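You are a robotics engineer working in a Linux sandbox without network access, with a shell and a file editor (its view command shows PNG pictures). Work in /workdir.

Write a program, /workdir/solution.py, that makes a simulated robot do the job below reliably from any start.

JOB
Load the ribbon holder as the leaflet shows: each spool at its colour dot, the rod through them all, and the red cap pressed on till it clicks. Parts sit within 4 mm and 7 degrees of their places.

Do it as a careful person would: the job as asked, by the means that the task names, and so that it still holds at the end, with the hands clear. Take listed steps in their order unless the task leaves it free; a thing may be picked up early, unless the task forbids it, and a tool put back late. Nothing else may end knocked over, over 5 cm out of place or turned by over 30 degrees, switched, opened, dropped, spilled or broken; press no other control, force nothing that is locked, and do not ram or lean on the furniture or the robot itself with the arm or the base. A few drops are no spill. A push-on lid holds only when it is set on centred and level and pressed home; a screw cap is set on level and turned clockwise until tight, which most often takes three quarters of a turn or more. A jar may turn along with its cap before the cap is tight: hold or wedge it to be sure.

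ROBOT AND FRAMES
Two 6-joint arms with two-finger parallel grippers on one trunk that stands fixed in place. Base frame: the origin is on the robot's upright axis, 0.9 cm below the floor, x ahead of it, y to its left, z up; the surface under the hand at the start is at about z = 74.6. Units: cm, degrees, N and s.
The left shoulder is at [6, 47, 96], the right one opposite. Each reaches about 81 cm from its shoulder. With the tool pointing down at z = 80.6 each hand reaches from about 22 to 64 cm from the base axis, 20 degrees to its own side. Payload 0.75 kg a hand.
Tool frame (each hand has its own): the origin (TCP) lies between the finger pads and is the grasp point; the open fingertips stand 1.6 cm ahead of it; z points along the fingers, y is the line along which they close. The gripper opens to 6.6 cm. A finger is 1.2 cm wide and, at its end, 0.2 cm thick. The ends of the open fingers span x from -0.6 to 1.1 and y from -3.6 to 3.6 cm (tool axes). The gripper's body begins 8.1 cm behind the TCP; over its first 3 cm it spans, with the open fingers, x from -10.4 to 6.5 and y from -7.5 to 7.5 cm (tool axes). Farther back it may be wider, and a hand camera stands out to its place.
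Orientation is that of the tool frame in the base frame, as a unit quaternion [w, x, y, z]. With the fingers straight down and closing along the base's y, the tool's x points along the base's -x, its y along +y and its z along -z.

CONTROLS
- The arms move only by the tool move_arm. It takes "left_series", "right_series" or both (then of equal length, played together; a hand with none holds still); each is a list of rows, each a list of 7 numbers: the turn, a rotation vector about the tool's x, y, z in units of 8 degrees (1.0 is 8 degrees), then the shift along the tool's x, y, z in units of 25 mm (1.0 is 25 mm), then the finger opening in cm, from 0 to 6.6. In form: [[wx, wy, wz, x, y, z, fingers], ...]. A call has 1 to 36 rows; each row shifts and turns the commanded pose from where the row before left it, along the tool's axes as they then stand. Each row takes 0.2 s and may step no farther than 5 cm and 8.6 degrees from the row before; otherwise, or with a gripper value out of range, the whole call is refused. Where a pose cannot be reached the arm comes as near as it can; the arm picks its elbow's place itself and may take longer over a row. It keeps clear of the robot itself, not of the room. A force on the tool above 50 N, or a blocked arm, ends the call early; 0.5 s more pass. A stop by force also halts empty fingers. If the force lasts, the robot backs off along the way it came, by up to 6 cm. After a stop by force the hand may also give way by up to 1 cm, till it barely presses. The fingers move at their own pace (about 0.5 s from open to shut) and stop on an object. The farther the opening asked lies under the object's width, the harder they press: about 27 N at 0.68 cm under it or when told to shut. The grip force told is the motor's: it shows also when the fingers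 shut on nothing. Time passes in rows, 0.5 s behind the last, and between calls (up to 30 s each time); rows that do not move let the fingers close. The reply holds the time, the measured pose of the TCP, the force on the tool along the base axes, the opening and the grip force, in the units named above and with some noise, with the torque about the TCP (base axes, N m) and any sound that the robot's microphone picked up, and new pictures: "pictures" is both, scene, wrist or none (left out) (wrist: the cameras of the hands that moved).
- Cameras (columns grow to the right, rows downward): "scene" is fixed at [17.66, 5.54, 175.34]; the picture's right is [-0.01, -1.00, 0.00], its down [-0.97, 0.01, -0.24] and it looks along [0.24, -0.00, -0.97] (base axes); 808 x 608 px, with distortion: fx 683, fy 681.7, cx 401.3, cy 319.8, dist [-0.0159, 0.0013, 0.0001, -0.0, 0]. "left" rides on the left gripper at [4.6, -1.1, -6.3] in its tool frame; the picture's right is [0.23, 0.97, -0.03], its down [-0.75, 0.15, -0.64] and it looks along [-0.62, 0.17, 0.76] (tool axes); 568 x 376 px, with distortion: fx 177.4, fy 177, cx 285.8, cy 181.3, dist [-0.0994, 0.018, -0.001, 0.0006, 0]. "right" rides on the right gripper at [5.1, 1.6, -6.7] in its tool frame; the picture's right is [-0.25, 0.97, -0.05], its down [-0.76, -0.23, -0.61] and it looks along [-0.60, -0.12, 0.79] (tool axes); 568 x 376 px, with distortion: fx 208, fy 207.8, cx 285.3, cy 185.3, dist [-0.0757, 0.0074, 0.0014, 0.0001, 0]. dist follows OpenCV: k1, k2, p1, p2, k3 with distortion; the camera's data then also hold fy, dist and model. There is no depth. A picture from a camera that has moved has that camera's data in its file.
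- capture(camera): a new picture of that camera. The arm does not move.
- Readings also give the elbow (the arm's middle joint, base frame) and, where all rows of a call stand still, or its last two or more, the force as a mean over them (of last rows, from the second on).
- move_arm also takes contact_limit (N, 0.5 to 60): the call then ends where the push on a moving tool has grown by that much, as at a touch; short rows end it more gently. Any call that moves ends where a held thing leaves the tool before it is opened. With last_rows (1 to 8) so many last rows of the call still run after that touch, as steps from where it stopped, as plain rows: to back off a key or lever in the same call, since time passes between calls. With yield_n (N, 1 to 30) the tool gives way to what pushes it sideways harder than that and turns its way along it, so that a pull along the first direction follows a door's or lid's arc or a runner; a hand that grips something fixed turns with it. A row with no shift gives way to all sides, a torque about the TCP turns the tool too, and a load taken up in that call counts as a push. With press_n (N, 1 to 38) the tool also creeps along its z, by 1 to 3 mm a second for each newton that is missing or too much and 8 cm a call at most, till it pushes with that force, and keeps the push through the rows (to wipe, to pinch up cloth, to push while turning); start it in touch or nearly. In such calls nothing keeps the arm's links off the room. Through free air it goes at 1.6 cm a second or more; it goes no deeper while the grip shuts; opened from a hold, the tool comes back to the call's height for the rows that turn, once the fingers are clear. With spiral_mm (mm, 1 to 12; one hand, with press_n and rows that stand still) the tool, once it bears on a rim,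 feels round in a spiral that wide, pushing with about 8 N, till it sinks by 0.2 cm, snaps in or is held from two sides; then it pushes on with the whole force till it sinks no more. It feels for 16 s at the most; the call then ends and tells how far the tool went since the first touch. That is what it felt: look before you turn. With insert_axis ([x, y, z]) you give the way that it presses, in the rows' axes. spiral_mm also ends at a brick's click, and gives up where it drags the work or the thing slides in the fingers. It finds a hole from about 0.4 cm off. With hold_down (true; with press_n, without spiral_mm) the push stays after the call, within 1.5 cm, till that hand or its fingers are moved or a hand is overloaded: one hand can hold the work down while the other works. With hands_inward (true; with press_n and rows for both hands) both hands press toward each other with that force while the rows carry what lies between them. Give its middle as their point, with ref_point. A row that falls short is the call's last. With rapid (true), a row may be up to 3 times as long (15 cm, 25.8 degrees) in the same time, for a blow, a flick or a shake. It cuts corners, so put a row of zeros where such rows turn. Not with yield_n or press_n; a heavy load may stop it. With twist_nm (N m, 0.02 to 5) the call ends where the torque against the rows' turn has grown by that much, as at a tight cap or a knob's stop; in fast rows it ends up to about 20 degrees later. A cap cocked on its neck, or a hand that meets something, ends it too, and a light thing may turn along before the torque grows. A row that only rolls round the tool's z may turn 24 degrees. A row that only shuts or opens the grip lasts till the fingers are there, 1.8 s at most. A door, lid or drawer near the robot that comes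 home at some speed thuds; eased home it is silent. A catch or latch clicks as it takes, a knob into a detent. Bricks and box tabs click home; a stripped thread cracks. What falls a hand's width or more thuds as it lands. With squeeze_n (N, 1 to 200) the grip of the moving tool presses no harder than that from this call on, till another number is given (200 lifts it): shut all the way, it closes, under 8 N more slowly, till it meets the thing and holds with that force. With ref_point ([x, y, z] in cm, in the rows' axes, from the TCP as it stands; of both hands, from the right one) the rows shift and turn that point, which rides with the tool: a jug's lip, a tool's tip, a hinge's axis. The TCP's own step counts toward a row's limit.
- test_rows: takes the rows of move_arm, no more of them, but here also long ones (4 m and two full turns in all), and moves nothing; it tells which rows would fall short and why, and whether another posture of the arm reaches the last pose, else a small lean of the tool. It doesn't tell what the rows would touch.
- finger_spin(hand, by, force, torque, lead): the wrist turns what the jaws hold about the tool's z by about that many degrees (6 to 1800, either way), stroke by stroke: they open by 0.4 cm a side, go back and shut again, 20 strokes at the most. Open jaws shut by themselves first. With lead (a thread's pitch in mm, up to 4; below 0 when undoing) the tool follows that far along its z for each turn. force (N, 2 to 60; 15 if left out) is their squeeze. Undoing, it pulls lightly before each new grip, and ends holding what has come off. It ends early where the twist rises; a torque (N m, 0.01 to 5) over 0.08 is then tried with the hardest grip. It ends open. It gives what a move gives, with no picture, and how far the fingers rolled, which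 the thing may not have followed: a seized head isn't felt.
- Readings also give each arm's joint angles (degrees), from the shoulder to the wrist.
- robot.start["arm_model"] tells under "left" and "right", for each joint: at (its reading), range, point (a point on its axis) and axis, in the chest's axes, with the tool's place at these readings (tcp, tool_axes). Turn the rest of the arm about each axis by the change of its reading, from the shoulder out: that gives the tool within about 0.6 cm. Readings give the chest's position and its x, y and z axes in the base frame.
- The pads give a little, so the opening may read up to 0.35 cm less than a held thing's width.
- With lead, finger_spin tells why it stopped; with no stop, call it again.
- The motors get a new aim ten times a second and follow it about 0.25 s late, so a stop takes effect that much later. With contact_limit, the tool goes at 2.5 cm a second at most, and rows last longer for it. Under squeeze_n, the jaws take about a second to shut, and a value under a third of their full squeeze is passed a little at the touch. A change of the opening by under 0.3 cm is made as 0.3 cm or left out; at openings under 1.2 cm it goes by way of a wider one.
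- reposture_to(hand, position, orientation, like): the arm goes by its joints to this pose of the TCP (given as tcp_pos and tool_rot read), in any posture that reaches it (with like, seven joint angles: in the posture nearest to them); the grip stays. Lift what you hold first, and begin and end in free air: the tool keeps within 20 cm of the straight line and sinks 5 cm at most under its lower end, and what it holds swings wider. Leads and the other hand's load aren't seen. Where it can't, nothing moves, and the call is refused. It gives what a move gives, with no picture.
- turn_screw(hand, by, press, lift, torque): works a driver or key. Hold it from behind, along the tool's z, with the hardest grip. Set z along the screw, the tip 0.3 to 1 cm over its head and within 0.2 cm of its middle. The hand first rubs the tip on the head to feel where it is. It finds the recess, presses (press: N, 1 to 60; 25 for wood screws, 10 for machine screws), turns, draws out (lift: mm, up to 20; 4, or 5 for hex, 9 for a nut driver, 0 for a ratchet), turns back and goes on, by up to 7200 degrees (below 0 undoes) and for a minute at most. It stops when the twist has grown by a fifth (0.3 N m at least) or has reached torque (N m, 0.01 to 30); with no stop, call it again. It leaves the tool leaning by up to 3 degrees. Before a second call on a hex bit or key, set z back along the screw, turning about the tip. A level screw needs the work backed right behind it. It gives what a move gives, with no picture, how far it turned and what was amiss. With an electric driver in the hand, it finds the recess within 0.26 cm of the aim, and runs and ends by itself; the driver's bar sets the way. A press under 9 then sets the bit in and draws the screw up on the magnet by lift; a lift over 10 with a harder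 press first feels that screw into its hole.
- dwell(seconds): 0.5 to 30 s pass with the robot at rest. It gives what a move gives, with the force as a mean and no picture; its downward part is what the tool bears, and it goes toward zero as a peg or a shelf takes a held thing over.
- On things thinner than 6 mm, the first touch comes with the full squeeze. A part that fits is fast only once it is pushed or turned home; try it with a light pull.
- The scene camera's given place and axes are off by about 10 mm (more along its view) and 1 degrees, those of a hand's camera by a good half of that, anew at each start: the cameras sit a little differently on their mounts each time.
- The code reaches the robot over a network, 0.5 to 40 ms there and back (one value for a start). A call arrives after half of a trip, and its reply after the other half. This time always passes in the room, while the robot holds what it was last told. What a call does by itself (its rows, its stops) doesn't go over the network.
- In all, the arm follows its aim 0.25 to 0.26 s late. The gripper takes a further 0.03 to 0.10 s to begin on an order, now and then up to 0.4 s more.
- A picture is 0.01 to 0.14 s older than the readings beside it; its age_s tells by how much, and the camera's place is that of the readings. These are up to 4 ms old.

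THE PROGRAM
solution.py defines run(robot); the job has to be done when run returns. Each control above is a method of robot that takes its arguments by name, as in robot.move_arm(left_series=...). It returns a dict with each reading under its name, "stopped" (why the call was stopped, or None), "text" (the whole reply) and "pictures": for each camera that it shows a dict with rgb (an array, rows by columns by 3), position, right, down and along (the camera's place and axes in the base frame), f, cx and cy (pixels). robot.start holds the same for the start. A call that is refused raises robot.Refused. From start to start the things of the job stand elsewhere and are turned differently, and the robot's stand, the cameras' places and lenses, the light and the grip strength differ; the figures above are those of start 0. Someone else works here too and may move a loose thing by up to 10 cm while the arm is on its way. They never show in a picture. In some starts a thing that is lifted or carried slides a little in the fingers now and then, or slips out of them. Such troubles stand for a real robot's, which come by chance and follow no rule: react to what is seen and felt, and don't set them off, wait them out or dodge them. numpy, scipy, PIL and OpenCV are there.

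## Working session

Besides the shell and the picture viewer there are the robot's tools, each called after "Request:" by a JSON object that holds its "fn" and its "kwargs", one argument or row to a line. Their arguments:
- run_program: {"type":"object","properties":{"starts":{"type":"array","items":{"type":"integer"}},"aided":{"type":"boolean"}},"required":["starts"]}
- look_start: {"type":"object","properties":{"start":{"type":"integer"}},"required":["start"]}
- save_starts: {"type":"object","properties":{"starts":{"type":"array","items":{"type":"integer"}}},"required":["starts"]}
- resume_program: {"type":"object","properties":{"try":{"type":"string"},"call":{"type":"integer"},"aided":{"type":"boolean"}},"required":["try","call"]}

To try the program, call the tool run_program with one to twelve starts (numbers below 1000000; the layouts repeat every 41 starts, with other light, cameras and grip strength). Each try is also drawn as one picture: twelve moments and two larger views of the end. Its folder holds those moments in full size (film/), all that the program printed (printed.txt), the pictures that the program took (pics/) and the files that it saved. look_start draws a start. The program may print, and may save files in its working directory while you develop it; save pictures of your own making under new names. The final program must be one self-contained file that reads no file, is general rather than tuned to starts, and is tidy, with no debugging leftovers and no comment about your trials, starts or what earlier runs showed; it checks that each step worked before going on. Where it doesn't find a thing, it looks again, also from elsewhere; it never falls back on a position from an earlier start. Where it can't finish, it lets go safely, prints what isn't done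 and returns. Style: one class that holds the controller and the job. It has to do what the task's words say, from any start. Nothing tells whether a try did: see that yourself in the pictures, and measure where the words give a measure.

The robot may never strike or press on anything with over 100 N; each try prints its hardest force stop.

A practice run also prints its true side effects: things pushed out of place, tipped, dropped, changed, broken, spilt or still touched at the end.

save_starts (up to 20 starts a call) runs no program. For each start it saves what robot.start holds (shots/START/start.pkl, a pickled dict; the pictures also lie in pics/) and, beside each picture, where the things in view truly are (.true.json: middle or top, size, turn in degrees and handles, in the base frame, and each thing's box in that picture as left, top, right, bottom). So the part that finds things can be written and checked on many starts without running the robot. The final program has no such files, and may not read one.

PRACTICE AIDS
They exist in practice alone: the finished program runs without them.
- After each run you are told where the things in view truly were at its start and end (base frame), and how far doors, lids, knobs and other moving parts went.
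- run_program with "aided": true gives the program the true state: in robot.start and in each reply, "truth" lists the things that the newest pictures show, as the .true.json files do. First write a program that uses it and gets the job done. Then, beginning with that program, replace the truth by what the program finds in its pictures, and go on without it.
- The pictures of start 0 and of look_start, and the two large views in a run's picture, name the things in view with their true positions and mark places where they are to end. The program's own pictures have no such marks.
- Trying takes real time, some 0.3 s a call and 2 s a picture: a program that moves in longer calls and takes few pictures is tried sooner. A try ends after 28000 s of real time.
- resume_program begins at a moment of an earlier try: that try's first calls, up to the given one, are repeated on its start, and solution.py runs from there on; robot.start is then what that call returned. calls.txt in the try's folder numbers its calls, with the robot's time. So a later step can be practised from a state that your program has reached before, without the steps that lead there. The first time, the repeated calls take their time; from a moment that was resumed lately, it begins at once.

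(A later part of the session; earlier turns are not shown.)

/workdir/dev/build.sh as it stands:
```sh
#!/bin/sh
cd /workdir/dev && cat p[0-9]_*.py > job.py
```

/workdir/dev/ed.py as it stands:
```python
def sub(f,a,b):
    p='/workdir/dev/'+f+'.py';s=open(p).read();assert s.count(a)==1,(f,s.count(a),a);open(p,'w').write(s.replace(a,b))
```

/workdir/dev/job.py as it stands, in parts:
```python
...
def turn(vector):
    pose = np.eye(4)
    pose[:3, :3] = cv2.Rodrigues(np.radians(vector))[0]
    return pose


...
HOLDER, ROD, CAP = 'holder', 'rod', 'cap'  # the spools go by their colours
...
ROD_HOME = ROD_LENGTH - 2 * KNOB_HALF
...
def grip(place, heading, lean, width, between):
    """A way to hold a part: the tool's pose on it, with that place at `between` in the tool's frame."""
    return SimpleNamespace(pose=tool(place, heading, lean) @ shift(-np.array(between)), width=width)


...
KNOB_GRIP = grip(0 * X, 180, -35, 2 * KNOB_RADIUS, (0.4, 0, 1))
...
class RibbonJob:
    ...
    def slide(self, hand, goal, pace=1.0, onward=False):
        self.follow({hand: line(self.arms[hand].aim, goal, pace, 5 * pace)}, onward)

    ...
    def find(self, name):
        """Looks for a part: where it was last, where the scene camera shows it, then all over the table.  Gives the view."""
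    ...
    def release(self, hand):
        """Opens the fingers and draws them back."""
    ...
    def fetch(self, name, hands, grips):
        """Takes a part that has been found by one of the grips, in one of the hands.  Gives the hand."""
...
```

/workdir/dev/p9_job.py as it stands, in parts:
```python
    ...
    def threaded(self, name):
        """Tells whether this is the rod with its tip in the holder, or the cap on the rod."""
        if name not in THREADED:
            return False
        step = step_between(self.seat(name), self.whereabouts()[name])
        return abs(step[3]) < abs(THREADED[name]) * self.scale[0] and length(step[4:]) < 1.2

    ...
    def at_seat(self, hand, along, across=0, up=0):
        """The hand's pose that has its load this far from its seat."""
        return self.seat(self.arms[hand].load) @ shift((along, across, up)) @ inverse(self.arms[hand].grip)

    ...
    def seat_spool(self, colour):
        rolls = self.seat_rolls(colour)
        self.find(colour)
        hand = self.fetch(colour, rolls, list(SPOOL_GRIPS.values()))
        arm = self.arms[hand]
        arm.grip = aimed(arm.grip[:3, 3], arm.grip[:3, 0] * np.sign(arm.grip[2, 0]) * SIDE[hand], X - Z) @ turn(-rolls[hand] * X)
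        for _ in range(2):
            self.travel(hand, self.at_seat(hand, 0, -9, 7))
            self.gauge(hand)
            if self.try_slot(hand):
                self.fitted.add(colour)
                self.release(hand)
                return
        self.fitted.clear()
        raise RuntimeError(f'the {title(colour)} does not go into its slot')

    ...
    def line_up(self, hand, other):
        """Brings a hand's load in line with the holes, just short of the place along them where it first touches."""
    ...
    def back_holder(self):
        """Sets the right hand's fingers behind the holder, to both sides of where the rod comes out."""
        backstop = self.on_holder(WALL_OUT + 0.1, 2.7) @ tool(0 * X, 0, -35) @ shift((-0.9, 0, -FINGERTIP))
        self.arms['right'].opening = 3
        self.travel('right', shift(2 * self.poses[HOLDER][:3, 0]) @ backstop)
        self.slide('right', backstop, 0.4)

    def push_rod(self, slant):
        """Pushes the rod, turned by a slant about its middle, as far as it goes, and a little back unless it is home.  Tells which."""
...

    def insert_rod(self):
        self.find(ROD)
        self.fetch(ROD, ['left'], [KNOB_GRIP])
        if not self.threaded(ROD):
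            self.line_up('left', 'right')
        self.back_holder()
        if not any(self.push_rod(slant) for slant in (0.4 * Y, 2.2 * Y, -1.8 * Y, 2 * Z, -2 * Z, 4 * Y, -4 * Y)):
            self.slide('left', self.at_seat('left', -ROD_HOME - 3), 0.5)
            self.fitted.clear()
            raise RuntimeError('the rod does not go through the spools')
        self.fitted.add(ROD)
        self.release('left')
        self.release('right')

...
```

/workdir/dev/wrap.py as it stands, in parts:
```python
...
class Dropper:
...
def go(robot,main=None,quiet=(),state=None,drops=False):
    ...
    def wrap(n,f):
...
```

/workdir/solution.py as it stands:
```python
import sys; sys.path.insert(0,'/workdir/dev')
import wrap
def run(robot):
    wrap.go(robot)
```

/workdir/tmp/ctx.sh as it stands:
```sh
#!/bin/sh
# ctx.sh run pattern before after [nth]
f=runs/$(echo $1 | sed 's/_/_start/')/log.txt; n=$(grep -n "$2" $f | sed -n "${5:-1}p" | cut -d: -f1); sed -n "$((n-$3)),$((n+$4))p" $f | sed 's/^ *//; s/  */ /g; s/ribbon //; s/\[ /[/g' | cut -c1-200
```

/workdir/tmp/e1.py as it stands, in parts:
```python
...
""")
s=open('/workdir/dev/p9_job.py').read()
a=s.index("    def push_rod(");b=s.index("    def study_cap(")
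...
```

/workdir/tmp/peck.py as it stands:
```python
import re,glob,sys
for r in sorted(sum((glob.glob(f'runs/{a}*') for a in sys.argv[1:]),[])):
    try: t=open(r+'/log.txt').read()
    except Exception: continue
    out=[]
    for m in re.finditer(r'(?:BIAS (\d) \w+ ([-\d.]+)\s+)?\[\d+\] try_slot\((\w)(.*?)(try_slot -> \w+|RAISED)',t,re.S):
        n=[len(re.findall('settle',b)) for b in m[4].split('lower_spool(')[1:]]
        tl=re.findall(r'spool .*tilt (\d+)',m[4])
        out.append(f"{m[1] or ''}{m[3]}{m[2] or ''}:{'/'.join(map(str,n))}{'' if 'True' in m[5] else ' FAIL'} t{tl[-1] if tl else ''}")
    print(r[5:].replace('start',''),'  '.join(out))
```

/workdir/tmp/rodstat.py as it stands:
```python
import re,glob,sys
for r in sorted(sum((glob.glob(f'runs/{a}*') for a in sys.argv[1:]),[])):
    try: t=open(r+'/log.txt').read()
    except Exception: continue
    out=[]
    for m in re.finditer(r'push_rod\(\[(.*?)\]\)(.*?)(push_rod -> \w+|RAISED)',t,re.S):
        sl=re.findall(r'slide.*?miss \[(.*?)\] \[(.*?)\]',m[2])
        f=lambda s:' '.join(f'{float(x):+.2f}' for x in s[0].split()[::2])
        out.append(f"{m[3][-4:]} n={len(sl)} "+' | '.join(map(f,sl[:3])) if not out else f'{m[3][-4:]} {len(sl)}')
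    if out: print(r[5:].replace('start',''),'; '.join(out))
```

Request:
{"fn": "run_program", "kwargs": {
  "starts": [213,214,216,218,221,222,234],
  "aided": true
}}

```text
start 213: the program ran to its end; ended at 792 s after 348 calls; force stops 0; side effects: none; picture: runs/024_start213/film.png
truly, at the start (base frame, cm): ribbon holder middle [45.7, 8.0, 80.2], turned 77.0 degrees; red ribbon spool middle [48.8, -21.1, 78.2], turned -16.0 degrees; yellow ribbon spool middle [54.0, 38.9, 78.2], turned -122.0 degrees; black ribbon spool middle [50.0, 29.1, 78.2], turned 85.0 degrees; green ribbon spool middle [55.8, -12.2, 78.2], turned 168.0 degrees; blue ribbon spool middle [37.1, -16.4, 78.2], turned 103.0 degrees; ribbon rod middle [36.0, 21.9, 79.3], turned 4.0 degrees; rod end cap middle [37.3, -2.8, 78.8], turned 4.0 degrees; blue project board middle [47.7, 6.1, 77.9], turned -86.0 degrees; leaflet middle [76.1, 3.9, 89.8], turned -86.0 degrees
truly, at the end (base frame, cm): ribbon holder middle [46.2, 1.5, 80.2], turned -89.0 degrees; red ribbon spool middle [46.1, 6.3, 81.2], turned -179.0 degrees; yellow ribbon spool middle [46.1, 3.9, 81.2], turned 1.0 degrees; black ribbon spool middle [46.2, 1.5, 81.2], turned -179.0 degrees; green ribbon spool middle [46.2, -0.9, 81.2], turned 1.0 degrees; blue ribbon spool middle [46.3, -3.3, 81.3], turned -179.0 degrees; ribbon rod middle [46.2, 1.7, 81.2], turned 1.0 degrees; rod end cap middle [46.4, -6.5, 81.2], turned -179.0 degrees
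The holder is loaded.
calls 348 real 830 cpu 32 sim 792.1

start 214: the program ran to its end; ended at 867 s after 378 calls; force stops 0; side effects: none; picture: runs/024_start214/film.png
truly, at the start (base frame, cm): ribbon holder middle [51.8, -8.6, 73.2], turned -84.0 degrees; red ribbon spool middle [54.5, -23.3, 71.4], turned 133.0 degrees; black ribbon spool middle [39.5, -15.6, 71.4], turned -141.0 degrees; yellow ribbon spool middle [61.8, 30.5, 71.4], turned -74.0 degrees; green ribbon spool middle [66.5, -16.6, 71.4], turned 34.0 degrees; blue ribbon spool middle [68.9, 19.6, 71.4], turned -115.0 degrees; ribbon rod middle [43.9, 15.5, 72.3], turned 0.0 degrees; rod end cap middle [43.3, -10.6, 71.9], turned 0.0 degrees; blue project board middle [53.7, -2.1, 71.0], turned -90.0 degrees
truly, at the end (base frame, cm): ribbon holder middle [51.2, 0.5, 73.2], turned -90.0 degrees; red ribbon spool middle [51.2, 5.6, 74.2], turned -180.0 degrees; black ribbon spool middle [51.2, 3.0, 74.1], turned -180.0 degrees; yellow ribbon spool middle [51.2, 0.5, 74.1], turned 0.0 degrees; green ribbon spool middle [51.2, -2.1, 74.1], turned 0.0 degrees; blue ribbon spool middle [51.2, -4.6, 74.1], turned 0.0 degrees; ribbon rod middle [51.2, 0.9, 74.1], turned 0.0 degrees; rod end cap middle [51.3, -7.8, 74.1], turned 0.0 degrees
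Trouble: the black spool is not where it was.
The holder is loaded.
calls 378 real 920 cpu 37 sim 866.6

start 216: the program ran to its end; ended at 748 s after 340 calls; force stops 0; side effects: none; picture: runs/024_start216/film.png
truly, at the start (base frame, cm): ribbon holder middle [38.0, -12.4, 73.2], turned 158.0 degrees; red ribbon spool middle [28.5, -23.7, 71.3], turned 66.0 degrees; yellow ribbon spool middle [51.3, 1.7, 71.3], turned 103.0 degrees; black ribbon spool middle [47.1, -35.2, 71.3], turned 88.0 degrees; green ribbon spool middle [33.2, -43.7, 71.3], turned -144.0 degrees; blue ribbon spool middle [43.9, 19.9, 71.3], turned 23.0 degrees; ribbon rod middle [31.3, 7.2, 72.4], turned -4.0 degrees; rod end cap middle [29.1, -17.3, 71.9], turned -4.0 degrees; blue project board middle [40.1, -10.0, 71.0], turned -94.0 degrees; leaflet middle [68.0, -12.3, 83.0], turned -94.0 degrees
truly, at the end (base frame, cm): ribbon holder middle [39.4, -3.4, 73.2], turned -91.0 degrees; red ribbon spool middle [39.5, 1.4, 74.2], turned 179.0 degrees; yellow ribbon spool middle [39.4, -1.0, 74.2], turned 179.0 degrees; black ribbon spool middle [39.4, -3.4, 74.2], turned -1.0 degrees; green ribbon spool middle [39.3, -5.8, 74.2], turned 179.0 degrees; blue ribbon spool middle [39.3, -8.2, 74.2], turned 179.0 degrees; ribbon rod middle [39.4, -3.1, 74.2], turned -1.0 degrees; rod end cap middle [39.2, -11.3, 74.2], turned 179.0 degrees
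The holder is loaded.
calls 340 real 811 cpu 30 sim 748.1

start 218: the program ran to its end; ended at 896 s after 389 calls; force stops 0; side effects: none; picture: runs/024_start218/film.png
truly, at the start (base frame, cm): ribbon holder middle [46.8, -1.4, 83.4], turned -84.0 degrees; red ribbon spool middle [41.9, -26.3, 81.5], turned 17.0 degrees; black ribbon spool middle [52.0, 26.5, 81.5], turned 141.0 degrees; green ribbon spool middle [55.7, 7.4, 81.5], turned 151.0 degrees; yellow ribbon spool middle [51.4, -30.9, 81.5], turned 74.0 degrees; blue ribbon spool middle [58.1, -8.5, 81.5], turned 30.0 degrees; ribbon rod middle [34.6, 16.7, 82.5], turned -179.0 degrees; rod end cap middle [34.7, -7.9, 82.1], turned 1.0 degrees; blue project board middle [45.0, 0.4, 81.2], turned -89.0 degrees; leaflet middle [72.1, 2.6, 93.2], turned -87.0 degrees
truly, at the end (base frame, cm): ribbon holder middle [42.1, 1.4, 83.4], turned -85.0 degrees; red ribbon spool middle [41.7, 6.2, 84.3], turned 5.0 degrees; black ribbon spool middle [41.9, 3.8, 84.3], turned 5.0 degrees; green ribbon spool middle [42.1, 1.5, 84.3], turned 5.0 degrees; yellow ribbon spool middle [42.3, -1.0, 84.3], turned 5.0 degrees; blue ribbon spool middle [42.5, -3.3, 84.4], turned 5.0 degrees; ribbon rod middle [42.1, 1.7, 84.4], turned 5.0 degrees; rod end cap middle [42.8, -6.5, 84.4], turned 5.0 degrees
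Trouble: the views of the holder disagree.
The holder is loaded.
calls 389 real 922 cpu 39 sim 896.2

start 221: the program ran to its end; ended at 831 s after 373 calls; force stops 0; side effects: none; picture: runs/024_start221/film.png
truly, at the start (base frame, cm): ribbon holder middle [46.2, -5.5, 78.0], turned -178.0 degrees; red ribbon spool middle [37.1, -22.1, 76.0], turned 177.0 degrees; black ribbon spool middle [51.6, -16.5, 76.0], turned -29.0 degrees; green ribbon spool middle [52.9, 11.6, 76.0], turned 149.0 degrees; yellow ribbon spool middle [49.2, 28.3, 76.0], turned 168.0 degrees; blue ribbon spool middle [49.8, -36.9, 76.0], turned -65.0 degrees; ribbon rod middle [31.2, 11.3, 77.1], turned -178.0 degrees; rod end cap middle [31.5, -13.7, 76.6], turned 2.0 degrees; blue project board middle [42.0, -5.2, 75.8], turned -88.0 degrees; leaflet middle [67.9, -4.2, 87.7], turned -88.0 degrees
truly, at the end (base frame, cm): ribbon holder middle [43.9, -2.6, 78.0], turned -89.0 degrees; red ribbon spool middle [43.8, 2.3, 79.0], turned 1.0 degrees; black ribbon spool middle [43.8, -0.2, 79.0], turned -179.0 degrees; green ribbon spool middle [43.9, -2.6, 79.0], turned 1.0 degrees; yellow ribbon spool middle [43.9, -5.1, 79.0], turned 1.0 degrees; blue ribbon spool middle [44.0, -7.5, 79.0], turned -179.0 degrees; ribbon rod middle [43.9, -2.4, 79.0], turned 1.0 degrees; rod end cap middle [44.0, -10.7, 79.0], turned 1.0 degrees
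The holder is loaded.
calls 373 real 903 cpu 35 sim 831.2

start 222: the program ran to its end; ended at 857 s after 379 calls; force stops 0; side effects: none; picture: runs/024_start222/film.png
truly, at the start (base frame, cm): ribbon holder middle [44.9, -3.1, 75.1], turned -41.0 degrees; red ribbon spool middle [65.0, -16.5, 73.1], turned 28.0 degrees; green ribbon spool middle [53.1, -23.0, 73.1], turned -133.0 degrees; blue ribbon spool middle [31.8, 29.0, 73.1], turned -68.0 degrees; yellow ribbon spool middle [47.2, 36.6, 72.6], turned -36.0 degrees; black ribbon spool middle [63.8, -29.7, 73.1], turned -142.0 degrees; ribbon rod middle [29.3, 2.5, 74.2], turned 43.0 degrees; rod end cap middle [45.6, -15.7, 73.7], turned 43.0 degrees; blue project board middle [48.0, -2.6, 72.9], turned -47.0 degrees; leaflet middle [67.7, 18.2, 84.8], turned -45.0 degrees; leaflet middle [55.5, -84.2, 147.2], turned -135.0 degrees
truly, at the end (base frame, cm): ribbon holder middle [37.3, 10.1, 75.1], turned -90.0 degrees; red ribbon spool middle [37.3, 14.8, 76.1], turned 0.0 degrees; green ribbon spool middle [37.3, 12.5, 76.1], turned 0.0 degrees; blue ribbon spool middle [37.3, 10.1, 76.1], turned 180.0 degrees; yellow ribbon spool middle [37.3, 7.7, 76.1], turned 180.0 degrees; black ribbon spool middle [37.3, 5.3, 76.1], turned 0.0 degrees; ribbon rod middle [37.3, 10.5, 76.1], turned 0.0 degrees; rod end cap middle [37.2, 2.3, 76.1], turned 0.0 degrees
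Trouble: the green spool is not where it was.
The holder is loaded.
calls 379 real 911 cpu 35 sim 857.5

start 234: the program ran to its end; ended at 800 s after 358 calls; force stops 0; side effects: none; picture: runs/024_start234/film.png
truly, at the start (base frame, cm): ribbon holder middle [47.6, 8.6, 77.8], turned 8.0 degrees; red ribbon spool middle [57.3, -10.6, 75.9], turned -27.0 degrees; yellow ribbon spool middle [48.4, -18.5, 75.9], turned -84.0 degrees; blue ribbon spool middle [47.0, 33.7, 75.9], turned 71.0 degrees; green ribbon spool middle [35.8, -14.3, 75.9], turned -73.0 degrees; black ribbon spool middle [53.1, 19.2, 75.9], turned 39.0 degrees; ribbon rod middle [33.1, 19.4, 77.0], turned -174.0 degrees; rod end cap middle [35.2, -5.7, 76.5], turned 6.0 degrees; blue project board middle [44.8, 3.5, 75.6], turned -84.0 degrees
truly, at the end (base frame, cm): ribbon holder middle [44.9, 3.3, 77.8], turned -89.0 degrees; red ribbon spool middle [44.9, 8.3, 78.8], turned -179.0 degrees; yellow ribbon spool middle [44.9, 5.8, 78.8], turned -179.0 degrees; blue ribbon spool middle [44.9, 3.3, 78.8], turned -179.0 degrees; green ribbon spool middle [45.0, 0.9, 78.8], turned -179.0 degrees; black ribbon spool middle [45.0, -1.6, 78.8], turned -179.0 degrees; ribbon rod middle [44.9, 3.6, 78.8], turned 1.0 degrees; rod end cap middle [45.1, -4.8, 78.8], turned -179.0 degrees
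The holder is loaded.
calls 358 real 843 cpu 31 sim 800.1
```

```bash
cd /workdir && export OMP_NUM_THREADS=1 && python3 tmp/peck.py 024; python3 tmp/rodstat.py 024; grep -c snap runs/024*/log.txt | tr '\n' ' '; grep "~.*holder" runs/024_start218/log.txt | head -3
```

```text
024_213 r:1/1 t90  r:1/1 t90  l:1/1 t91  l:1/1 t90  r:1/1 t90
024_214 r:1/1 t90  l:1/1 t90  l:1/1 t91  r:1/1 t90  r:1/1 t90
024_216 r:1/1 t90  l:1/1 t91  r:1/1 t89  l:1/1 t87  r:1/1 t87
024_218 r:1/1 t90  r:1/1 t90  l:1/1 t90  l:1/1 t90  r:1/1 t91
024_221 r:1/1 t90  r:1/1 t90  l:1/1 t90  r:1/1 t90  l:1/1 t91
024_222 r:1/1 t90  r:1/1 t91  l:1/1 t90  r:1/1 t90  l:1/1 t91
024_234 r:1/1 t90  l:1/1 t91  l:1/1 t90  r:1/1 t90  r:1/1 t90
024_213 True n=18 -0.13 -0.15 | +0.06 +0.05 | +0.03 +0.06
024_214 alse n=18 -0.13 -0.07 | -0.00 +0.09 | +0.04 +0.05; True 5
024_216 True n=18 -0.16 -0.14 | -0.03 -0.05 | +0.04 +0.07
024_218 True n=18 -0.11 -0.18 | +0.01 +0.07 | +0.05 +0.09
024_221 True n=18 -0.10 -0.15 | +0.07 +0.07 | -0.05 -0.05
024_222 alse n=17 -0.01 +0.01 | -0.12 -0.00 | +0.16 -0.04; True 6
024_234 True n=18 -0.12 -0.08 | +0.02 +0.13 | +0.04 +0.07
runs/024_start213/log.txt:1 runs/024_start214/log.txt:1 runs/024_start216/log.txt:1 runs/024_start218/log.txt:1 runs/024_start221/log.txt:1 runs/024_start222/log.txt:1 runs/024_start234/log.txt:1       ~[12] ribbon holder [46.8, -1.4, 83.4] -> [41.6, 1.4, 83.4] yaw -85.0 tilt 0
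      ~[107] ribbon holder [41.6, 1.4, 83.4] -> [41.6, 1.8, 83.4] yaw -85.0 tilt 0
      ~[285] ribbon holder [41.8, 1.6, 83.4] -> [42.0, 1.3, 83.4] yaw -85.0 tilt 0
```

Request:
{"fn": "run_program", "kwargs": {
  "starts": [235,236,237,239,240,241,242],
  "aided": true
}}

```text
start 235: the program ran to its end; ended at 895 s after 438 calls; force stops 0; side effects: none; picture: runs/025_start235/film.png
truly, at the start (base frame, cm): ribbon holder middle [50.3, 5.2, 77.4], turned -69.0 degrees; red ribbon spool middle [56.4, -14.4, 75.3], turned 26.0 degrees; black ribbon spool middle [54.5, 17.1, 75.3], turned 21.0 degrees; green ribbon spool middle [42.2, -28.1, 75.3], turned 135.0 degrees; yellow ribbon spool middle [51.4, 26.8, 75.3], turned 174.0 degrees; blue ribbon spool middle [38.1, -16.8, 75.3], turned 141.0 degrees; ribbon rod middle [33.8, 15.1, 76.5], turned 2.0 degrees; rod end cap middle [34.3, -9.8, 76.0], turned 2.0 degrees; blue project board middle [44.9, -1.2, 75.1], turned -88.0 degrees; leaflet middle [72.6, 1.2, 87.0], turned -88.0 degrees
truly, at the end (base frame, cm): ribbon holder middle [45.6, 0.4, 77.4], turned -95.0 degrees; red ribbon spool middle [46.0, 5.3, 78.4], turned -5.0 degrees; black ribbon spool middle [45.8, 2.9, 78.4], turned 175.0 degrees; green ribbon spool middle [45.6, 0.4, 78.4], turned 175.0 degrees; yellow ribbon spool middle [45.4, -1.9, 78.4], turned 175.0 degrees; blue ribbon spool middle [45.2, -4.4, 78.4], turned -5.0 degrees; ribbon rod middle [45.6, 0.8, 78.4], turned -5.0 degrees; rod end cap middle [44.9, -7.5, 78.4], turned -5.0 degrees
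Trouble: the rod does not go through the spools.
The holder is loaded.
calls 438 real 823 cpu 31 sim 895.1

start 236: the program ran to its end; ended at 863 s after 382 calls; force stops 0; side effects: none; picture: runs/025_start236/film.png
truly, at the start (base frame, cm): ribbon holder middle [46.8, -2.2, 82.4], turned 100.0 degrees; red ribbon spool middle [40.7, -30.4, 80.5], turned -40.0 degrees; black ribbon spool middle [35.4, -20.4, 80.5], turned 115.0 degrees; blue ribbon spool middle [60.7, -16.2, 80.5], turned 45.0 degrees; green ribbon spool middle [49.0, 31.3, 80.5], turned 145.0 degrees; yellow ribbon spool middle [61.6, 30.1, 80.5], turned -97.0 degrees; ribbon rod middle [39.2, 20.3, 81.5], turned 0.0 degrees; rod end cap middle [38.4, -5.5, 81.1], turned 0.0 degrees; blue project board middle [49.4, 2.8, 80.2], turned -90.0 degrees
truly, at the end (base frame, cm): ribbon holder middle [48.7, -0.8, 82.4], turned -91.0 degrees; red ribbon spool middle [48.7, 4.2, 83.4], turned 179.0 degrees; black ribbon spool middle [48.7, 1.7, 83.4], turned -1.0 degrees; blue ribbon spool middle [48.7, -0.8, 83.4], turned 179.0 degrees; ribbon rod middle [48.7, -0.5, 83.4], turned -1.0 degrees
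The holder is loaded.
calls 382 real 781 cpu 37 sim 862.6

start 237: the program ran to its end; ended at 780 s after 351 calls; force stops 0; side effects: none; picture: runs/025_start237/film.png
truly, at the start (base frame, cm): ribbon holder middle [43.4, 0.0, 73.1], turned 73.0 degrees; red ribbon spool middle [55.8, -19.6, 71.2], turned -81.0 degrees; blue ribbon spool middle [42.0, -19.1, 71.2], turned 104.0 degrees; yellow ribbon spool middle [46.1, 27.3, 71.2], turned -27.0 degrees; black ribbon spool middle [50.2, 13.6, 71.2], turned 115.0 degrees; green ribbon spool middle [45.5, -25.9, 71.2], turned 109.0 degrees; ribbon rod middle [33.8, 15.3, 72.3], turned 3.0 degrees; rod end cap middle [34.7, -9.2, 71.8], turned 3.0 degrees; blue project board middle [44.6, -0.6, 70.9], turned -87.0 degrees
truly, at the end (base frame, cm): ribbon holder middle [41.7, -0.7, 73.1], turned -91.0 degrees; red ribbon spool middle [41.8, 4.1, 74.0], turned 179.0 degrees; blue ribbon spool middle [41.7, 1.6, 74.1], turned -1.0 degrees; yellow ribbon spool middle [41.7, -0.7, 74.0], turned -1.0 degrees; black ribbon spool middle [41.7, -3.1, 74.0], turned -1.0 degrees; green ribbon spool middle [41.6, -5.5, 74.0], turned -1.0 degrees; ribbon rod middle [41.7, -0.5, 74.1], turned -1.0 degrees; rod end cap middle [41.5, -8.6, 74.1], turned 179.0 degrees
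The holder is loaded.
calls 351 real 698 cpu 30 sim 779.5

start 239: the program ran to its end; ended at 772 s after 351 calls; force stops 0; side effects: none; picture: runs/025_start239/film.png
truly, at the start (base frame, cm): ribbon holder middle [44.2, -6.0, 81.5], turned 1.0 degrees; red ribbon spool middle [60.4, 7.3, 79.6], turned 16.0 degrees; black ribbon spool middle [35.3, -29.6, 79.6], turned -126.0 degrees; green ribbon spool middle [51.9, -29.5, 79.6], turned -26.0 degrees; yellow ribbon spool middle [39.9, -38.2, 79.6], turned -73.0 degrees; blue ribbon spool middle [57.5, 25.5, 79.6], turned -108.0 degrees; ribbon rod middle [39.9, 10.6, 80.6], turned -5.0 degrees; rod end cap middle [37.2, -15.3, 80.1], turned -5.0 degrees; blue project board middle [48.5, -7.7, 79.2], turned -95.0 degrees; leaflet middle [76.6, -5.7, 91.2], turned -95.0 degrees
truly, at the end (base frame, cm): ribbon holder middle [46.6, -2.5, 81.5], turned -90.0 degrees; red ribbon spool middle [46.6, 2.6, 82.4], turned -180.0 degrees; black ribbon spool middle [46.6, 0.0, 82.4], turned -180.0 degrees; green ribbon spool middle [46.6, -2.6, 82.5], turned 0.0 degrees; yellow ribbon spool middle [46.6, -5.1, 82.4], turned -180.0 degrees; blue ribbon spool middle [46.6, -7.6, 82.4], turned 0.0 degrees; ribbon rod middle [46.6, -2.2, 82.4], turned 0.0 degrees; rod end cap middle [46.7, -10.9, 82.4], turned 0.0 degrees
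Trouble: the green spool is not where it was.
The holder is loaded.
calls 351 real 695 cpu 32 sim 771.7

start 240: the program ran to its end; ended at 920 s after 426 calls; force stops 0; side effects: none; picture: runs/025_start240/film.png
truly, at the start (base frame, cm): ribbon holder middle [45.0, -9.1, 77.5], turned 11.0 degrees; red ribbon spool middle [47.8, -34.0, 75.5], turned 52.0 degrees; black ribbon spool middle [46.5, 5.4, 75.5], turned 23.0 degrees; green ribbon spool middle [35.7, -20.7, 75.5], turned 47.0 degrees; yellow ribbon spool middle [50.7, 22.0, 75.5], turned 180.0 degrees; blue ribbon spool middle [39.0, -30.9, 75.5], turned -139.0 degrees; ribbon rod middle [31.5, 13.9, 76.6], turned 174.0 degrees; rod end cap middle [28.3, -11.2, 76.1], turned -6.0 degrees; blue project board middle [40.1, -4.2, 75.2], turned -96.0 degrees; leaflet middle [67.9, -7.1, 87.1], turned -96.0 degrees
truly, at the end (base frame, cm): ribbon holder middle [40.5, -4.5, 77.5], turned -94.0 degrees; red ribbon spool middle [40.9, 0.4, 78.5], turned 176.0 degrees; black ribbon spool middle [40.7, -2.0, 78.5], turned 176.0 degrees; green ribbon spool middle [40.5, -4.4, 78.5], turned 176.0 degrees; yellow ribbon spool middle [40.4, -6.9, 78.5], turned 176.0 degrees; blue ribbon spool middle [40.2, -9.5, 78.5], turned 176.0 degrees; ribbon rod middle [40.5, -4.3, 78.5], turned -4.0 degrees; rod end cap middle [40.0, -12.8, 78.5], turned 176.0 degrees
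Trouble: the holder is not where it was.
The holder is loaded.
calls 426 real 821 cpu 34 sim 920.5

start 241: the program ran to its end; ended at 844 s after 374 calls; force stops 0; side effects: none; picture: runs/025_start241/film.png
truly, at the start (base frame, cm): ribbon holder middle [50.8, 3.1, 80.4], turned -178.0 degrees; red ribbon spool middle [62.5, -10.6, 78.6], turned 9.0 degrees; green ribbon spool middle [57.3, 18.9, 78.6], turned 159.0 degrees; yellow ribbon spool middle [49.2, -5.4, 78.6], turned -30.0 degrees; black ribbon spool middle [58.2, -24.0, 78.6], turned 39.0 degrees; blue ribbon spool middle [54.6, 37.1, 78.6], turned 20.0 degrees; ribbon rod middle [38.2, 19.7, 79.6], turned 4.0 degrees; rod end cap middle [39.3, -6.3, 79.1], turned 4.0 degrees; blue project board middle [49.0, 2.9, 78.3], turned -86.0 degrees
truly, at the end (base frame, cm): ribbon holder middle [45.7, 6.5, 80.4], turned -91.0 degrees; red ribbon spool middle [45.8, 11.6, 81.3], turned -1.0 degrees; green ribbon spool middle [45.7, 9.0, 81.3], turned -1.0 degrees; yellow ribbon spool middle [45.7, 6.5, 81.4], turned 179.0 degrees; black ribbon spool middle [45.7, 4.0, 81.4], turned 179.0 degrees; blue ribbon spool middle [45.6, 1.4, 81.3], turned -1.0 degrees; ribbon rod middle [45.7, 6.9, 81.3], turned -1.0 degrees; rod end cap middle [45.6, -1.8, 81.3], turned 179.0 degrees
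Trouble: the green spool is not where it was.
The holder is loaded.
calls 374 real 758 cpu 30 sim 843.9

start 242: the program ran to its end; ended at 808 s after 362 calls; force stops 0; side effects: none; picture: runs/025_start242/film.png
truly, at the start (base frame, cm): ribbon holder middle [45.8, 3.5, 73.2], turned 176.0 degrees; red ribbon spool middle [55.1, -12.6, 71.3], turned 41.0 degrees; yellow ribbon spool middle [47.0, 21.7, 71.3], turned 166.0 degrees; green ribbon spool middle [35.3, -11.7, 71.3], turned -7.0 degrees; black ribbon spool middle [39.5, -22.5, 71.3], turned -54.0 degrees; blue ribbon spool middle [45.8, 34.4, 71.3], turned 99.0 degrees; ribbon rod middle [28.6, 22.2, 72.3], turned 7.0 degrees; rod end cap middle [31.1, -3.2, 71.8], turned 6.0 degrees; blue project board middle [40.5, 6.3, 71.0], turned -83.0 degrees
truly, at the end (base frame, cm): ribbon holder middle [41.7, 1.1, 73.2], turned -88.0 degrees; red ribbon spool middle [41.5, 6.1, 74.1], turned -178.0 degrees; yellow ribbon spool middle [41.6, 3.6, 74.1], turned -178.0 degrees; green ribbon spool middle [41.7, 1.1, 74.1], turned -178.0 degrees; black ribbon spool middle [41.7, -1.4, 74.1], turned -178.0 degrees; blue ribbon spool middle [41.8, -3.9, 74.1], turned -178.0 degrees; ribbon rod middle [41.6, 1.4, 74.1], turned 2.0 degrees; rod end cap middle [41.9, -7.2, 74.1], turned -178.0 degrees
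The holder is loaded.
calls 362 real 718 cpu 30 sim 808.3
```

```bash
cd /workdir && export OMP_NUM_THREADS=1 && python3 tmp/peck.py 025; python3 tmp/rodstat.py 025; grep -c snap runs/025*/log.txt | tr '\n' ' '; echo; sh tmp/ctx.sh 025_235 "push_rod(" 8 130 | grep "~.*rod\|~.*holder\|push_rod\|^fit" | cut -c1-150 | awk 'NR<8 || NR>16' | head -60
```

```text
025_235 r:1/1 t90  r:1/1 t91  r:1/1 t90  l:1/2 t91  l:1/1 t90
025_236 r:1/1 t89  l:1/1 t90  r:1/1 t90  r:1/1 t90  l:1/1 t91
025_237 r:1/1 t90  r:1/1 t90  l:1/1 t90  r:1/1 t90  l:1/1 t91
025_239 l:1/1 t91  l:1/1 t90  r:1/1 t90  r:1/1 t90  r:1/1 t90
025_240 r:1/1 t89  r:1/1 t90  r:1/1 t90  l:1/1 t90  l:1/2 FAIL t85  l:1/1 t90
025_241 r:1/1 t90  l:1/1 t90  r:1/1 t90  l:1/1 t90  r:1/1 t90
025_242 r:1/1 t90  l:1/1 t90  r:1/1 t90  l:1/1 t90  r:1/1 t90
025_235 alse n=4 -0.18 -0.23 | +0.34 -0.05 | +0.45 -0.09; alse 5; alse 5; alse 5; alse 5; alse 5; alse 7; True 18
025_236 True n=18 -0.06 -0.13 | +0.01 +0.10 | +0.05 -0.07
025_237 True n=18 -0.16 -0.07 | +0.04 +0.01 | +0.12 +0.06
025_239 True n=18 -0.09 -0.13 | +0.02 +0.01 | -0.02 +0.03
025_240 True n=18 -0.05 -0.05 | +0.04 -0.04 | -0.02 +0.02
025_241 alse n=18 +0.07 +0.12 | +0.06 +0.09 | -0.04 +0.05; True 5
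025_242 True n=18 -0.04 +0.02 | -0.04 +0.06 | +0.02 +0.03
runs/025_start235/log.txt:1 runs/025_start236/log.txt:1 runs/025_start237/log.txt:1 runs/025_start239/log.txt:1 runs/025_start240/log.txt:1 runs/025_start241/log.txt:1 runs/025_start242/log.txt:1 
fit 117 c235 holder 119 0.97 at [45.26 1.57 74.51] ax -91.6/-0.2 d [0.33 0. 0.51 0.03 0.01 -0.04] err [0.36 0.37 0.16] true yaw -92.0 tilt 0
fit 118 c235 rod 137 0.99 at [46.23 27.57 78.89] ax -91.4/-1.5 d [0. 1.26 0.54 0.12 -0.05 0.21] err [0.15 0.26 0.1 ] true yaw 5.0 tilt 91
~[236] rod [45.9, 19.7, 78.6] -> [45.6, 17.5, 78.6] yaw -1.0 tilt 90
[239] push_rod([0. 0.4 0. ])
~[240] rod [45.4, 17.5, 78.5] -> [45.2, 17.0, 77.8] yaw 16.0 tilt 94
~[241] rod [45.2, 17.0, 77.8] -> [45.9, 16.4, 78.1] yaw 13.0 tilt 93
fit 119 c244 holder 46 1.00 at [45.5 1.12 74.55] ax -92.8/-0.5 d [0.04 0.32 -1.15 0.44 0.26 0.03] err [0.4 0.42 0.2 ] true yaw -93.0 tilt 0
~[253] rod [46.3, 17.8, 78.9] -> [46.2, 17.1, 78.9] yaw -12.0 tilt 89
~[254] rod [46.2, 17.1, 78.9] -> [46.7, 16.2, 78.6] yaw -11.0 tilt 89
fit 121 c258 holder 46 0.96 at [45.63 0.98 74.57] ax -93.4/-0.5 d [-0.02 0.01 -0.13 0.01 0.03 0. ] err [0.43 0.38 0.22] true yaw -94.0 tilt 0
~[259] rod [46.6, 16.1, 78.3] -> [46.0, 17.9, 78.8] yaw -15.0 tilt 88
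push_rod -> False
[259] push_rod([0. 0. 2.])
~[260] rod [46.0, 17.9, 78.8] -> [46.5, 17.4, 78.8] yaw -2.0 tilt 90
~[261] rod [46.5, 17.4, 78.8] -> [46.6, 16.4, 79.1] yaw -6.0 tilt 89
~[262] rod [46.6, 16.4, 79.1] -> [46.5, 16.0, 78.8] yaw -8.0 tilt 89
fit 122 c265 holder 46 0.96 at [45.66 0.96 74.56] ax -93.6/-0.5 d [-0.01 0.01 -0.24 0.01 0.03 -0.01] err [0.46 0.36 0.21] true yaw -94.0 tilt 0
~[266] rod [46.5, 16.0, 78.6] -> [46.2, 17.7, 79.1] yaw -12.0 tilt 88
push_rod -> False
[266] push_rod([-0. -0. -2.])
~[267] rod [46.2, 17.7, 79.1] -> [46.3, 17.3, 79.1] yaw -16.0 tilt 89
~[268] rod [46.3, 17.3, 79.1] -> [46.8, 16.2, 79.1] yaw -18.0 tilt 88
fit 123 c272 holder 47 0.98 at [45.71 0.96 74.57] ax -93.9/-0.5 d [0.01 0.01 -0.25 0. 0.04 0. ] err [0.41 0.46 0.22] true yaw -94.0 tilt 0
~[273] rod [46.9, 16.0, 78.8] -> [46.4, 17.7, 79.2] yaw -22.0 tilt 87
push_rod -> False
[273] push_rod([0. 4. 0.])
~[274] rod [46.4, 17.7, 79.2] -> [46.7, 17.3, 79.2] yaw 0.0 tilt 91
~[275] rod [46.7, 17.3, 79.2] -> [46.7, 16.1, 79.3] yaw -3.0 tilt 90
fit 124 c279 holder 47 0.98 at [45.76 0.93 74.55] ax -94.3/-0.5 d [0. -0.03 -0.42 0.03 0.06 -0.02] err [0.46 0.43 0.2 ] true yaw -95.0 tilt 0
~[280] rod [46.9, 16.1, 78.9] -> [46.5, 17.8, 79.5] yaw -10.0 tilt 89
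push_rod -> False
[280] push_rod([-0. -4. -0.])
~[281] rod [46.5, 17.8, 79.5] -> [46.6, 17.1, 79.7] yaw -44.0 tilt 81
~[282] rod [46.6, 17.1, 79.7] -> [47.1, 16.3, 79.3] yaw -41.0 tilt 81
~[283] rod [47.1, 16.3, 79.3] -> [46.7, 15.4, 79.4] yaw -45.0 tilt 80
~[284] rod [46.7, 15.4, 79.4] -> [46.5, 14.4, 79.5] yaw -47.0 tilt 79
~[285] rod [46.5, 14.4, 79.5] -> [46.7, 14.1, 79.5] yaw -50.0 tilt 78
~[286] rod [46.7, 14.1, 79.5] -> [46.9, 13.8, 79.6] yaw -53.0 tilt 77
fit 125 c288 holder 46 0.96 at [45.79 0.95 74.55] ax -94.5/-0.6 d [0. 0.06 -0.18 -0.02 0.03 0. ] err [0.49 0.45 0.2 ] true yaw -95.0 tilt 0
~[289] rod [47.0, 13.9, 79.6] -> [46.5, 15.7, 80.0] yaw -54.0 tilt 76
push_rod -> False
~[290] rod [46.5, 15.7, 80.0] -> [46.8, 19.8, 80.2] yaw -46.0 tilt 80
~[293] rod [46.8, 19.8, 80.2] -> [47.1, 19.8, 83.4] yaw -44.0 tilt 80
~[295] rod [47.1, 19.8, 83.4] -> [34.1, 15.7, 79.8] yaw -26.0 tilt 83
~[296] rod [34.1, 15.7, 79.8] -> [33.9, 15.0, 77.3] yaw -30.0 tilt 83
~[298] rod [33.9, 15.2, 77.4] -> [33.9, 15.1, 76.5] yaw 2.0 tilt 90
fit 126 c301 holder 109 0.90 at [45.7 1.13 74.57] ax -94.5/-0.5 d [-0.15 -0.08 -0.06 -0.17 -0.11 0.02] err [0.3 0.53 0.22] true yaw -95.0 tilt 0
fit 127 c303 rod 119 0.79 at [33.73 23.2 76.5 ] ax -87.9/-0.3 d [-0. -0.34 -0.83 -0.19 -0.07 -0.12] err [0.11 0.49 -0.04] true yaw 2.0 tilt 90
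```

```bash
cd /workdir && sh tmp/ctx.sh 025_240 RAISED 10 30 | grep -v "look_at\|inspect" | cut -c1-170
```

```text
~[213] blue spool [40.2, -10.2, 78.5] -> [40.0, -9.8, 78.5] yaw 178.0 tilt 90
[212] slide(left,[39.78 -6.67 80.72],0.40) ..213 miss [-0.35 0.21 -0.65] [-0.91 -0.77 -0.08] F [8.0, -9.3, -6.6]
fit 110 c214 holder 61 0.70 at [39.61 -4.91 74.88] ax -92.0/-0.8 d [-0.09 0.53 -0.05 -0.5 -0.22 0. ] err [-0.59 -0.11 0.39] true yaw -92.0 tilt 0
~[215] yellow spool [39.9, -7.4, 79.6] -> [40.0, -7.0, 80.2] yaw -173.0 tilt 87
[214] settle(left,[39.59 -6. 80.71],[0. -0.01 1. ],.) ..217 miss [-0.21 -0.05 0.06] [-0.55 0.03 -0.02] F [-2.6, 1.6, 4.1]
~[218] yellow spool [39.9, -7.0, 80.3] -> [40.1, -7.0, 79.7] yaw -174.0 tilt 87
[217] slide(left,[39.58 -5.98 79.11],0.30) ..218 miss [0.01 -0.17 1.05] [-0.01 0.56 0.01] F [-5.8, 5.7, 11.9]
~[219] green spool [40.2, -4.7, 78.5] -> [40.1, -4.3, 78.6] yaw 180.0 tilt 85
[218] slide(left,[39.59 -6. 80.71],0.40) ..219 miss [-0.09 0.17 -0.35] [-0.53 -0.86 0.32] F [8.9, -10.6, -5.3]
fit 111 c220 holder 31 0.49 at [39.53 -4.62 74.86] ax -92.1/-0.9 d [0. 0.13 -0.05 -0.28 -0.09 -0.03] err [-0.57 -0.12 0.37] true yaw -92.0 tilt 0
RAISED the holder is not where it was in lower_spool
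Trouble: the holder is not where it was.
[220] work()
[220] put_down(left,[49.73 21.66 76.77])
~[221] black spool [40.2, -2.0, 78.5] -> [40.2, -1.8, 78.6] yaw 177.0 tilt 95
~[221] green spool [40.1, -4.3, 78.6] -> [40.1, -4.1, 78.7] yaw -178.0 tilt 81
~[221] yellow spool [40.0, -6.8, 79.9] -> [40.0, -6.7, 82.8] yaw -170.0 tilt 85
[220] slide(left,[39.59 -6. 83.71]) ..221 miss [-0.07 0.2 -0.4 ] [-0.88 -1.23 0.16] F [0.6, -0.2, -5.3]
~[222] yellow spool [40.0, -6.7, 82.8] -> [50.7, 22.2, 77.9] yaw 178.0 tilt 3
[221] travel(left,[49.73 21.66 78.77]) ..222 miss [0.05 0.2 0.2 ] [-0.55 -0.08 -0.26] F [-5.2, 4.2, 4.2]
~[223] yellow spool [50.7, 22.2, 77.9] -> [50.8, 22.0, 75.7] yaw 178.0 tilt 4
[222] slide(left,[49.73 21.66 76.52],0.40) ..223 miss [0.17 0.05 0.25] [0. -0.39 0.09] F [-6.8, 5.4, 6.3]
[223] relax(left)
[224] release(left)
~[225] black spool [40.2, -1.8, 78.6] -> [40.2, -2.0, 78.5] yaw 178.0 tilt 90
~[225] green spool [40.1, -4.1, 78.7] -> [40.1, -4.5, 78.5] yaw 178.0 tilt 90
[224] open_to(left,6.60,0.31) -> 6.61
[225] slide(left,[48.55 21.23 81.18]) ..226 miss [-0.09 0.03 0.04] [-0.46 -0.12 -0. ] F [6.2, -5.3, -5.8]
[226] missing()
[226] find(holder)
[226] travel(right,[41.44 -9.39 87.42]) ..228 miss [0.3 0.06 0.3 ] [-0.16 0.18 0.01] F [-5.4, -4.0, 1.6]
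fit 112 c229 holder 146 0.76 at [39.62 -4.6 74.7 ] ax -92.2/-0.3 d [0.44 -0.49 -0.18 -0.31 -0. -0.18] err [-0.48 -0.1 0.21] true yaw -92.0 tilt 0
find -> .
missing -> [3, 'rod', 'cap']
[229] seat_spool(3)
[229] find(3)
```

```bash
cd /workdir && python3 - <<'E'
import sys; sys.path.insert(0,'dev')
from ed import sub
s=open('dev/p9_job.py').read()
a=s.index("    def insert_rod");b=s.index("            self.fitted.clear()\n            raise RuntimeError('the rod")
sub('p9_job',s[a:b],'''    def thread_rod(self):
        """Pushes the held rod home, at other slants where it sticks inside, or else draws it out again.  Tells whether it is home."""
        if not self.threaded(ROD):
            self.line_up('left', 'right')
        self.back_holder()
        for slant in (0.4 * Y, 2.2 * Y, -1.8 * Y, 2 * Z, -2 * Z, 4 * Y):
            if self.push_rod(slant):
                return True
            if not self.threaded(ROD):
                break
        self.slide('left', self.at_seat('left', -ROD_HOME - 3), 0.5)
        self.release('right')
        return False

    def insert_rod(self):
        self.find(ROD)
        self.fetch(ROD, ['left'], [KNOB_GRIP])
        if not any(self.thread_rod() for _ in range(2)):
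''')
E
sh dev/build.sh; sh tmp/ctx.sh 025_240 RAISED 46 -9 | grep -v "look_at\|inspect" | cut -c1-170
```

```text
fit 100 c197 yellow spool 135 0.97 at [49.94 21.72 75.59] ax 125.9/89.4 d [0. 0.06 0.15 -0.08 0.01 -0.04] err [-0.76 -0.28 0.09] true yaw 180.0 tilt 0
[197] slide(left,[48.73 21.3 77.83],0.50) ..198 miss [-0.03 0.08 -0.04] [-0.15 0.01 -0.05] F [-4.7, 3.9, 4.5]
[198] slide(left,[49.73 21.66 76.77],0.50) ..199 miss [-0.05 0.04 -0.17] [-0.15 0.13 -0.05] F [-5.4, 4.3, 5.0]
[199] open_to(left,4.02,0.40) -> 5.21
fetch -> left
~[201] yellow spool [50.8, 21.9, 75.5] -> [31.2, -7.3, 84.6] yaw -180.0 tilt 89
[200] travel(left,[30.75 -6.47 85.65]) ..201 miss [-0.13 0.12 -0.62] [0.44 -0.81 -0.08] F [0.2, -0.7, 3.9]
[201] gauge(left)
fit 101 c202 x 69 1.00 at [30.58 -7.43 84.68] ax -91.9/-1.3 d [-0. 0.44 -0.42 -0.04 -0.01 0.06] 
fit 102 c202 x 55 0.82 at [30.58 -7.43 84.68] ax -91.8/-1.0 d [-0. 5.18 -0.31 -0.19 -0. 0.16] 
fit 103 c202 x 69 1.00 at [30.58 -7.43 84.68] ax -91.9/-1.3 d [0. -4.51 -0.42 0.08 -0.01 0.02] 
fit 104 c202 x 38 0.66 at [30.53 -8. 84.2 ] ax -91.2/6.9 d [-0. 2.25 0.37 0.05 -0.04 -0.12] 
fit 105 c202 x 69 1.00 at [30.58 -7.43 84.67] ax -91.9/-1.4 d [0. -9.45 -0.42 0.26 -0.01 -0.03] 
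fit 106 c202 x 12 0.32 at [30.55 -7.87 84.8 ] ax -91.9/13.0 d [-0. 2.19 -0.26 -0.05 -0.02 0.08] 
fit 107 c202 x 25 0.21 at [30.6 -6.95 85.06] ax -91.4/-14.5 d [-0. -2.28 0.06 0.08 0.01 -0.06] 
[202] try_slot(left)
~[203] yellow spool [31.1, -7.3, 84.5] -> [40.3, -7.2, 84.9] yaw -175.0 tilt 87
[202] travel(left,[39.75 -6.64 85.35]) ..203 miss [0.06 0.36 0.02] [-0.42 0.14 -0.41] F [-2.6, 2.6, 3.2]
[203] lower_spool(left,(-0.12,5.80),(-0.12,3.70))
fit 108 c204 holder 100 0.97 at [39.83 -5.51 74.91] ax -92.0/-0.1 d [-0.18 0.07 -0.07 0.09 -0.02 0.2 ] err [-0.57 -0.21 0.41] true yaw -92.0 tilt 0
~[205] yellow spool [40.3, -7.3, 85.0] -> [40.2, -7.8, 84.3] yaw -175.0 tilt 87
[204] settle(left,[39.76 -6.75 84.85],[-0. -0. 1.],.) ..207 miss [0.02 -0.17 0.21] [0.13 0.17 0. ] F [-1.1, -0.3, 3.5]
~[208] yellow spool [40.3, -7.9, 84.6] -> [40.3, -7.6, 82.3] yaw -175.0 tilt 87
[207] slide(left,[39.76 -6.75 82.75],0.30) ..208 miss [0.07 0.09 0.03] [-0.04 0.15 -0.12] F [-1.7, 1.0, 3.4]
lower_spool -> True
[208] lower_spool(left,(-0.12,1.70),(-0.12,0.10))
fit 109 c209 holder 88 0.95 at [39.81 -5.42 74.88] ax -92.0/-0.3 d [-0.26 0.21 -0. -0.1 -0.02 -0.03] err [-0.59 -0.12 0.38] true yaw -92.0 tilt 0
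~[210] yellow spool [40.4, -7.6, 82.3] -> [40.5, -7.7, 80.5] yaw -174.0 tilt 87
[209] settle(left,[39.78 -6.67 80.72],[0. -0. 1.],.) ..211 miss [0.01 0. 0.13] [0.2 -0.06 0.22] F [-6.7, 6.8, 4.4]
~[212] yellow spool [40.3, -7.6, 80.4] -> [40.5, -7.8, 79.3] yaw -175.0 tilt 88
[211] slide(left,[39.77 -6.66 79.12],0.30) ..212 miss [0.16 -0.2 0.68] [0.51 0.63 -0.02] F [-4.1, 2.7, 4.9]
~[213] holder [40.4, -5.3, 77.5] -> [40.2, -4.8, 77.5] yaw -92.0 tilt 0
~[213] red spool [40.5, -0.3, 78.5] -> [40.4, 0.2, 78.5] yaw 178.0 tilt 90
~[213] black spool [40.5, -2.8, 78.5] -> [40.3, -2.3, 78.5] yaw 178.0 tilt 90
~[213] green spool [40.4, -5.2, 78.5] -> [40.2, -4.8, 78.5] yaw 178.0 tilt 90
~[213] yellow spool [40.5, -7.8, 79.3] -> [39.9, -7.4, 79.6] yaw -172.0 tilt 86
~[213] blue spool [40.2, -10.2, 78.5] -> [40.0, -9.8, 78.5] yaw 178.0 tilt 90
[212] slide(left,[39.78 -6.67 80.72],0.40) ..213 miss [-0.35 0.21 -0.65] [-0.91 -0.77 -0.08] F [8.0, -9.3, -6.6]
```

```bash
cd /workdir && python3 - <<'E'
import sys; sys.path.insert(0,'dev')
from ed import sub
sub('p9_job','bottom[2, 3] < 0.6','bottom[2, 3] < 0.75')
E
sh dev/build.sh; cat > tmp/stub_mix.py <<'E'
import sys; sys.path.insert(0,'/workdir/dev')
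import wrap
from wrap import *
st=int(os.getcwd().split('start')[-1])
def main(J):
    sight=J.sight;left=[1+st%2*(st%3==0)]
    def g(hand,other):
        sight(hand,other)
        if hand=='left' and left[0]:
            left[0]-=1;b=[-4*Y,3*Z,-3*Y,-3*Z][st%4];print('Trouble BIAS',b);J.arms[hand].grip=J.arms[hand].grip@turn(b)
    J.sight=g
    J.run()
def run(robot):
    if st<300: wrap.go(robot,main)
    else: wrap.go(robot,drops=True)
E
cp tmp/stub_mix.py solution.py
```

```text
(no output)
```

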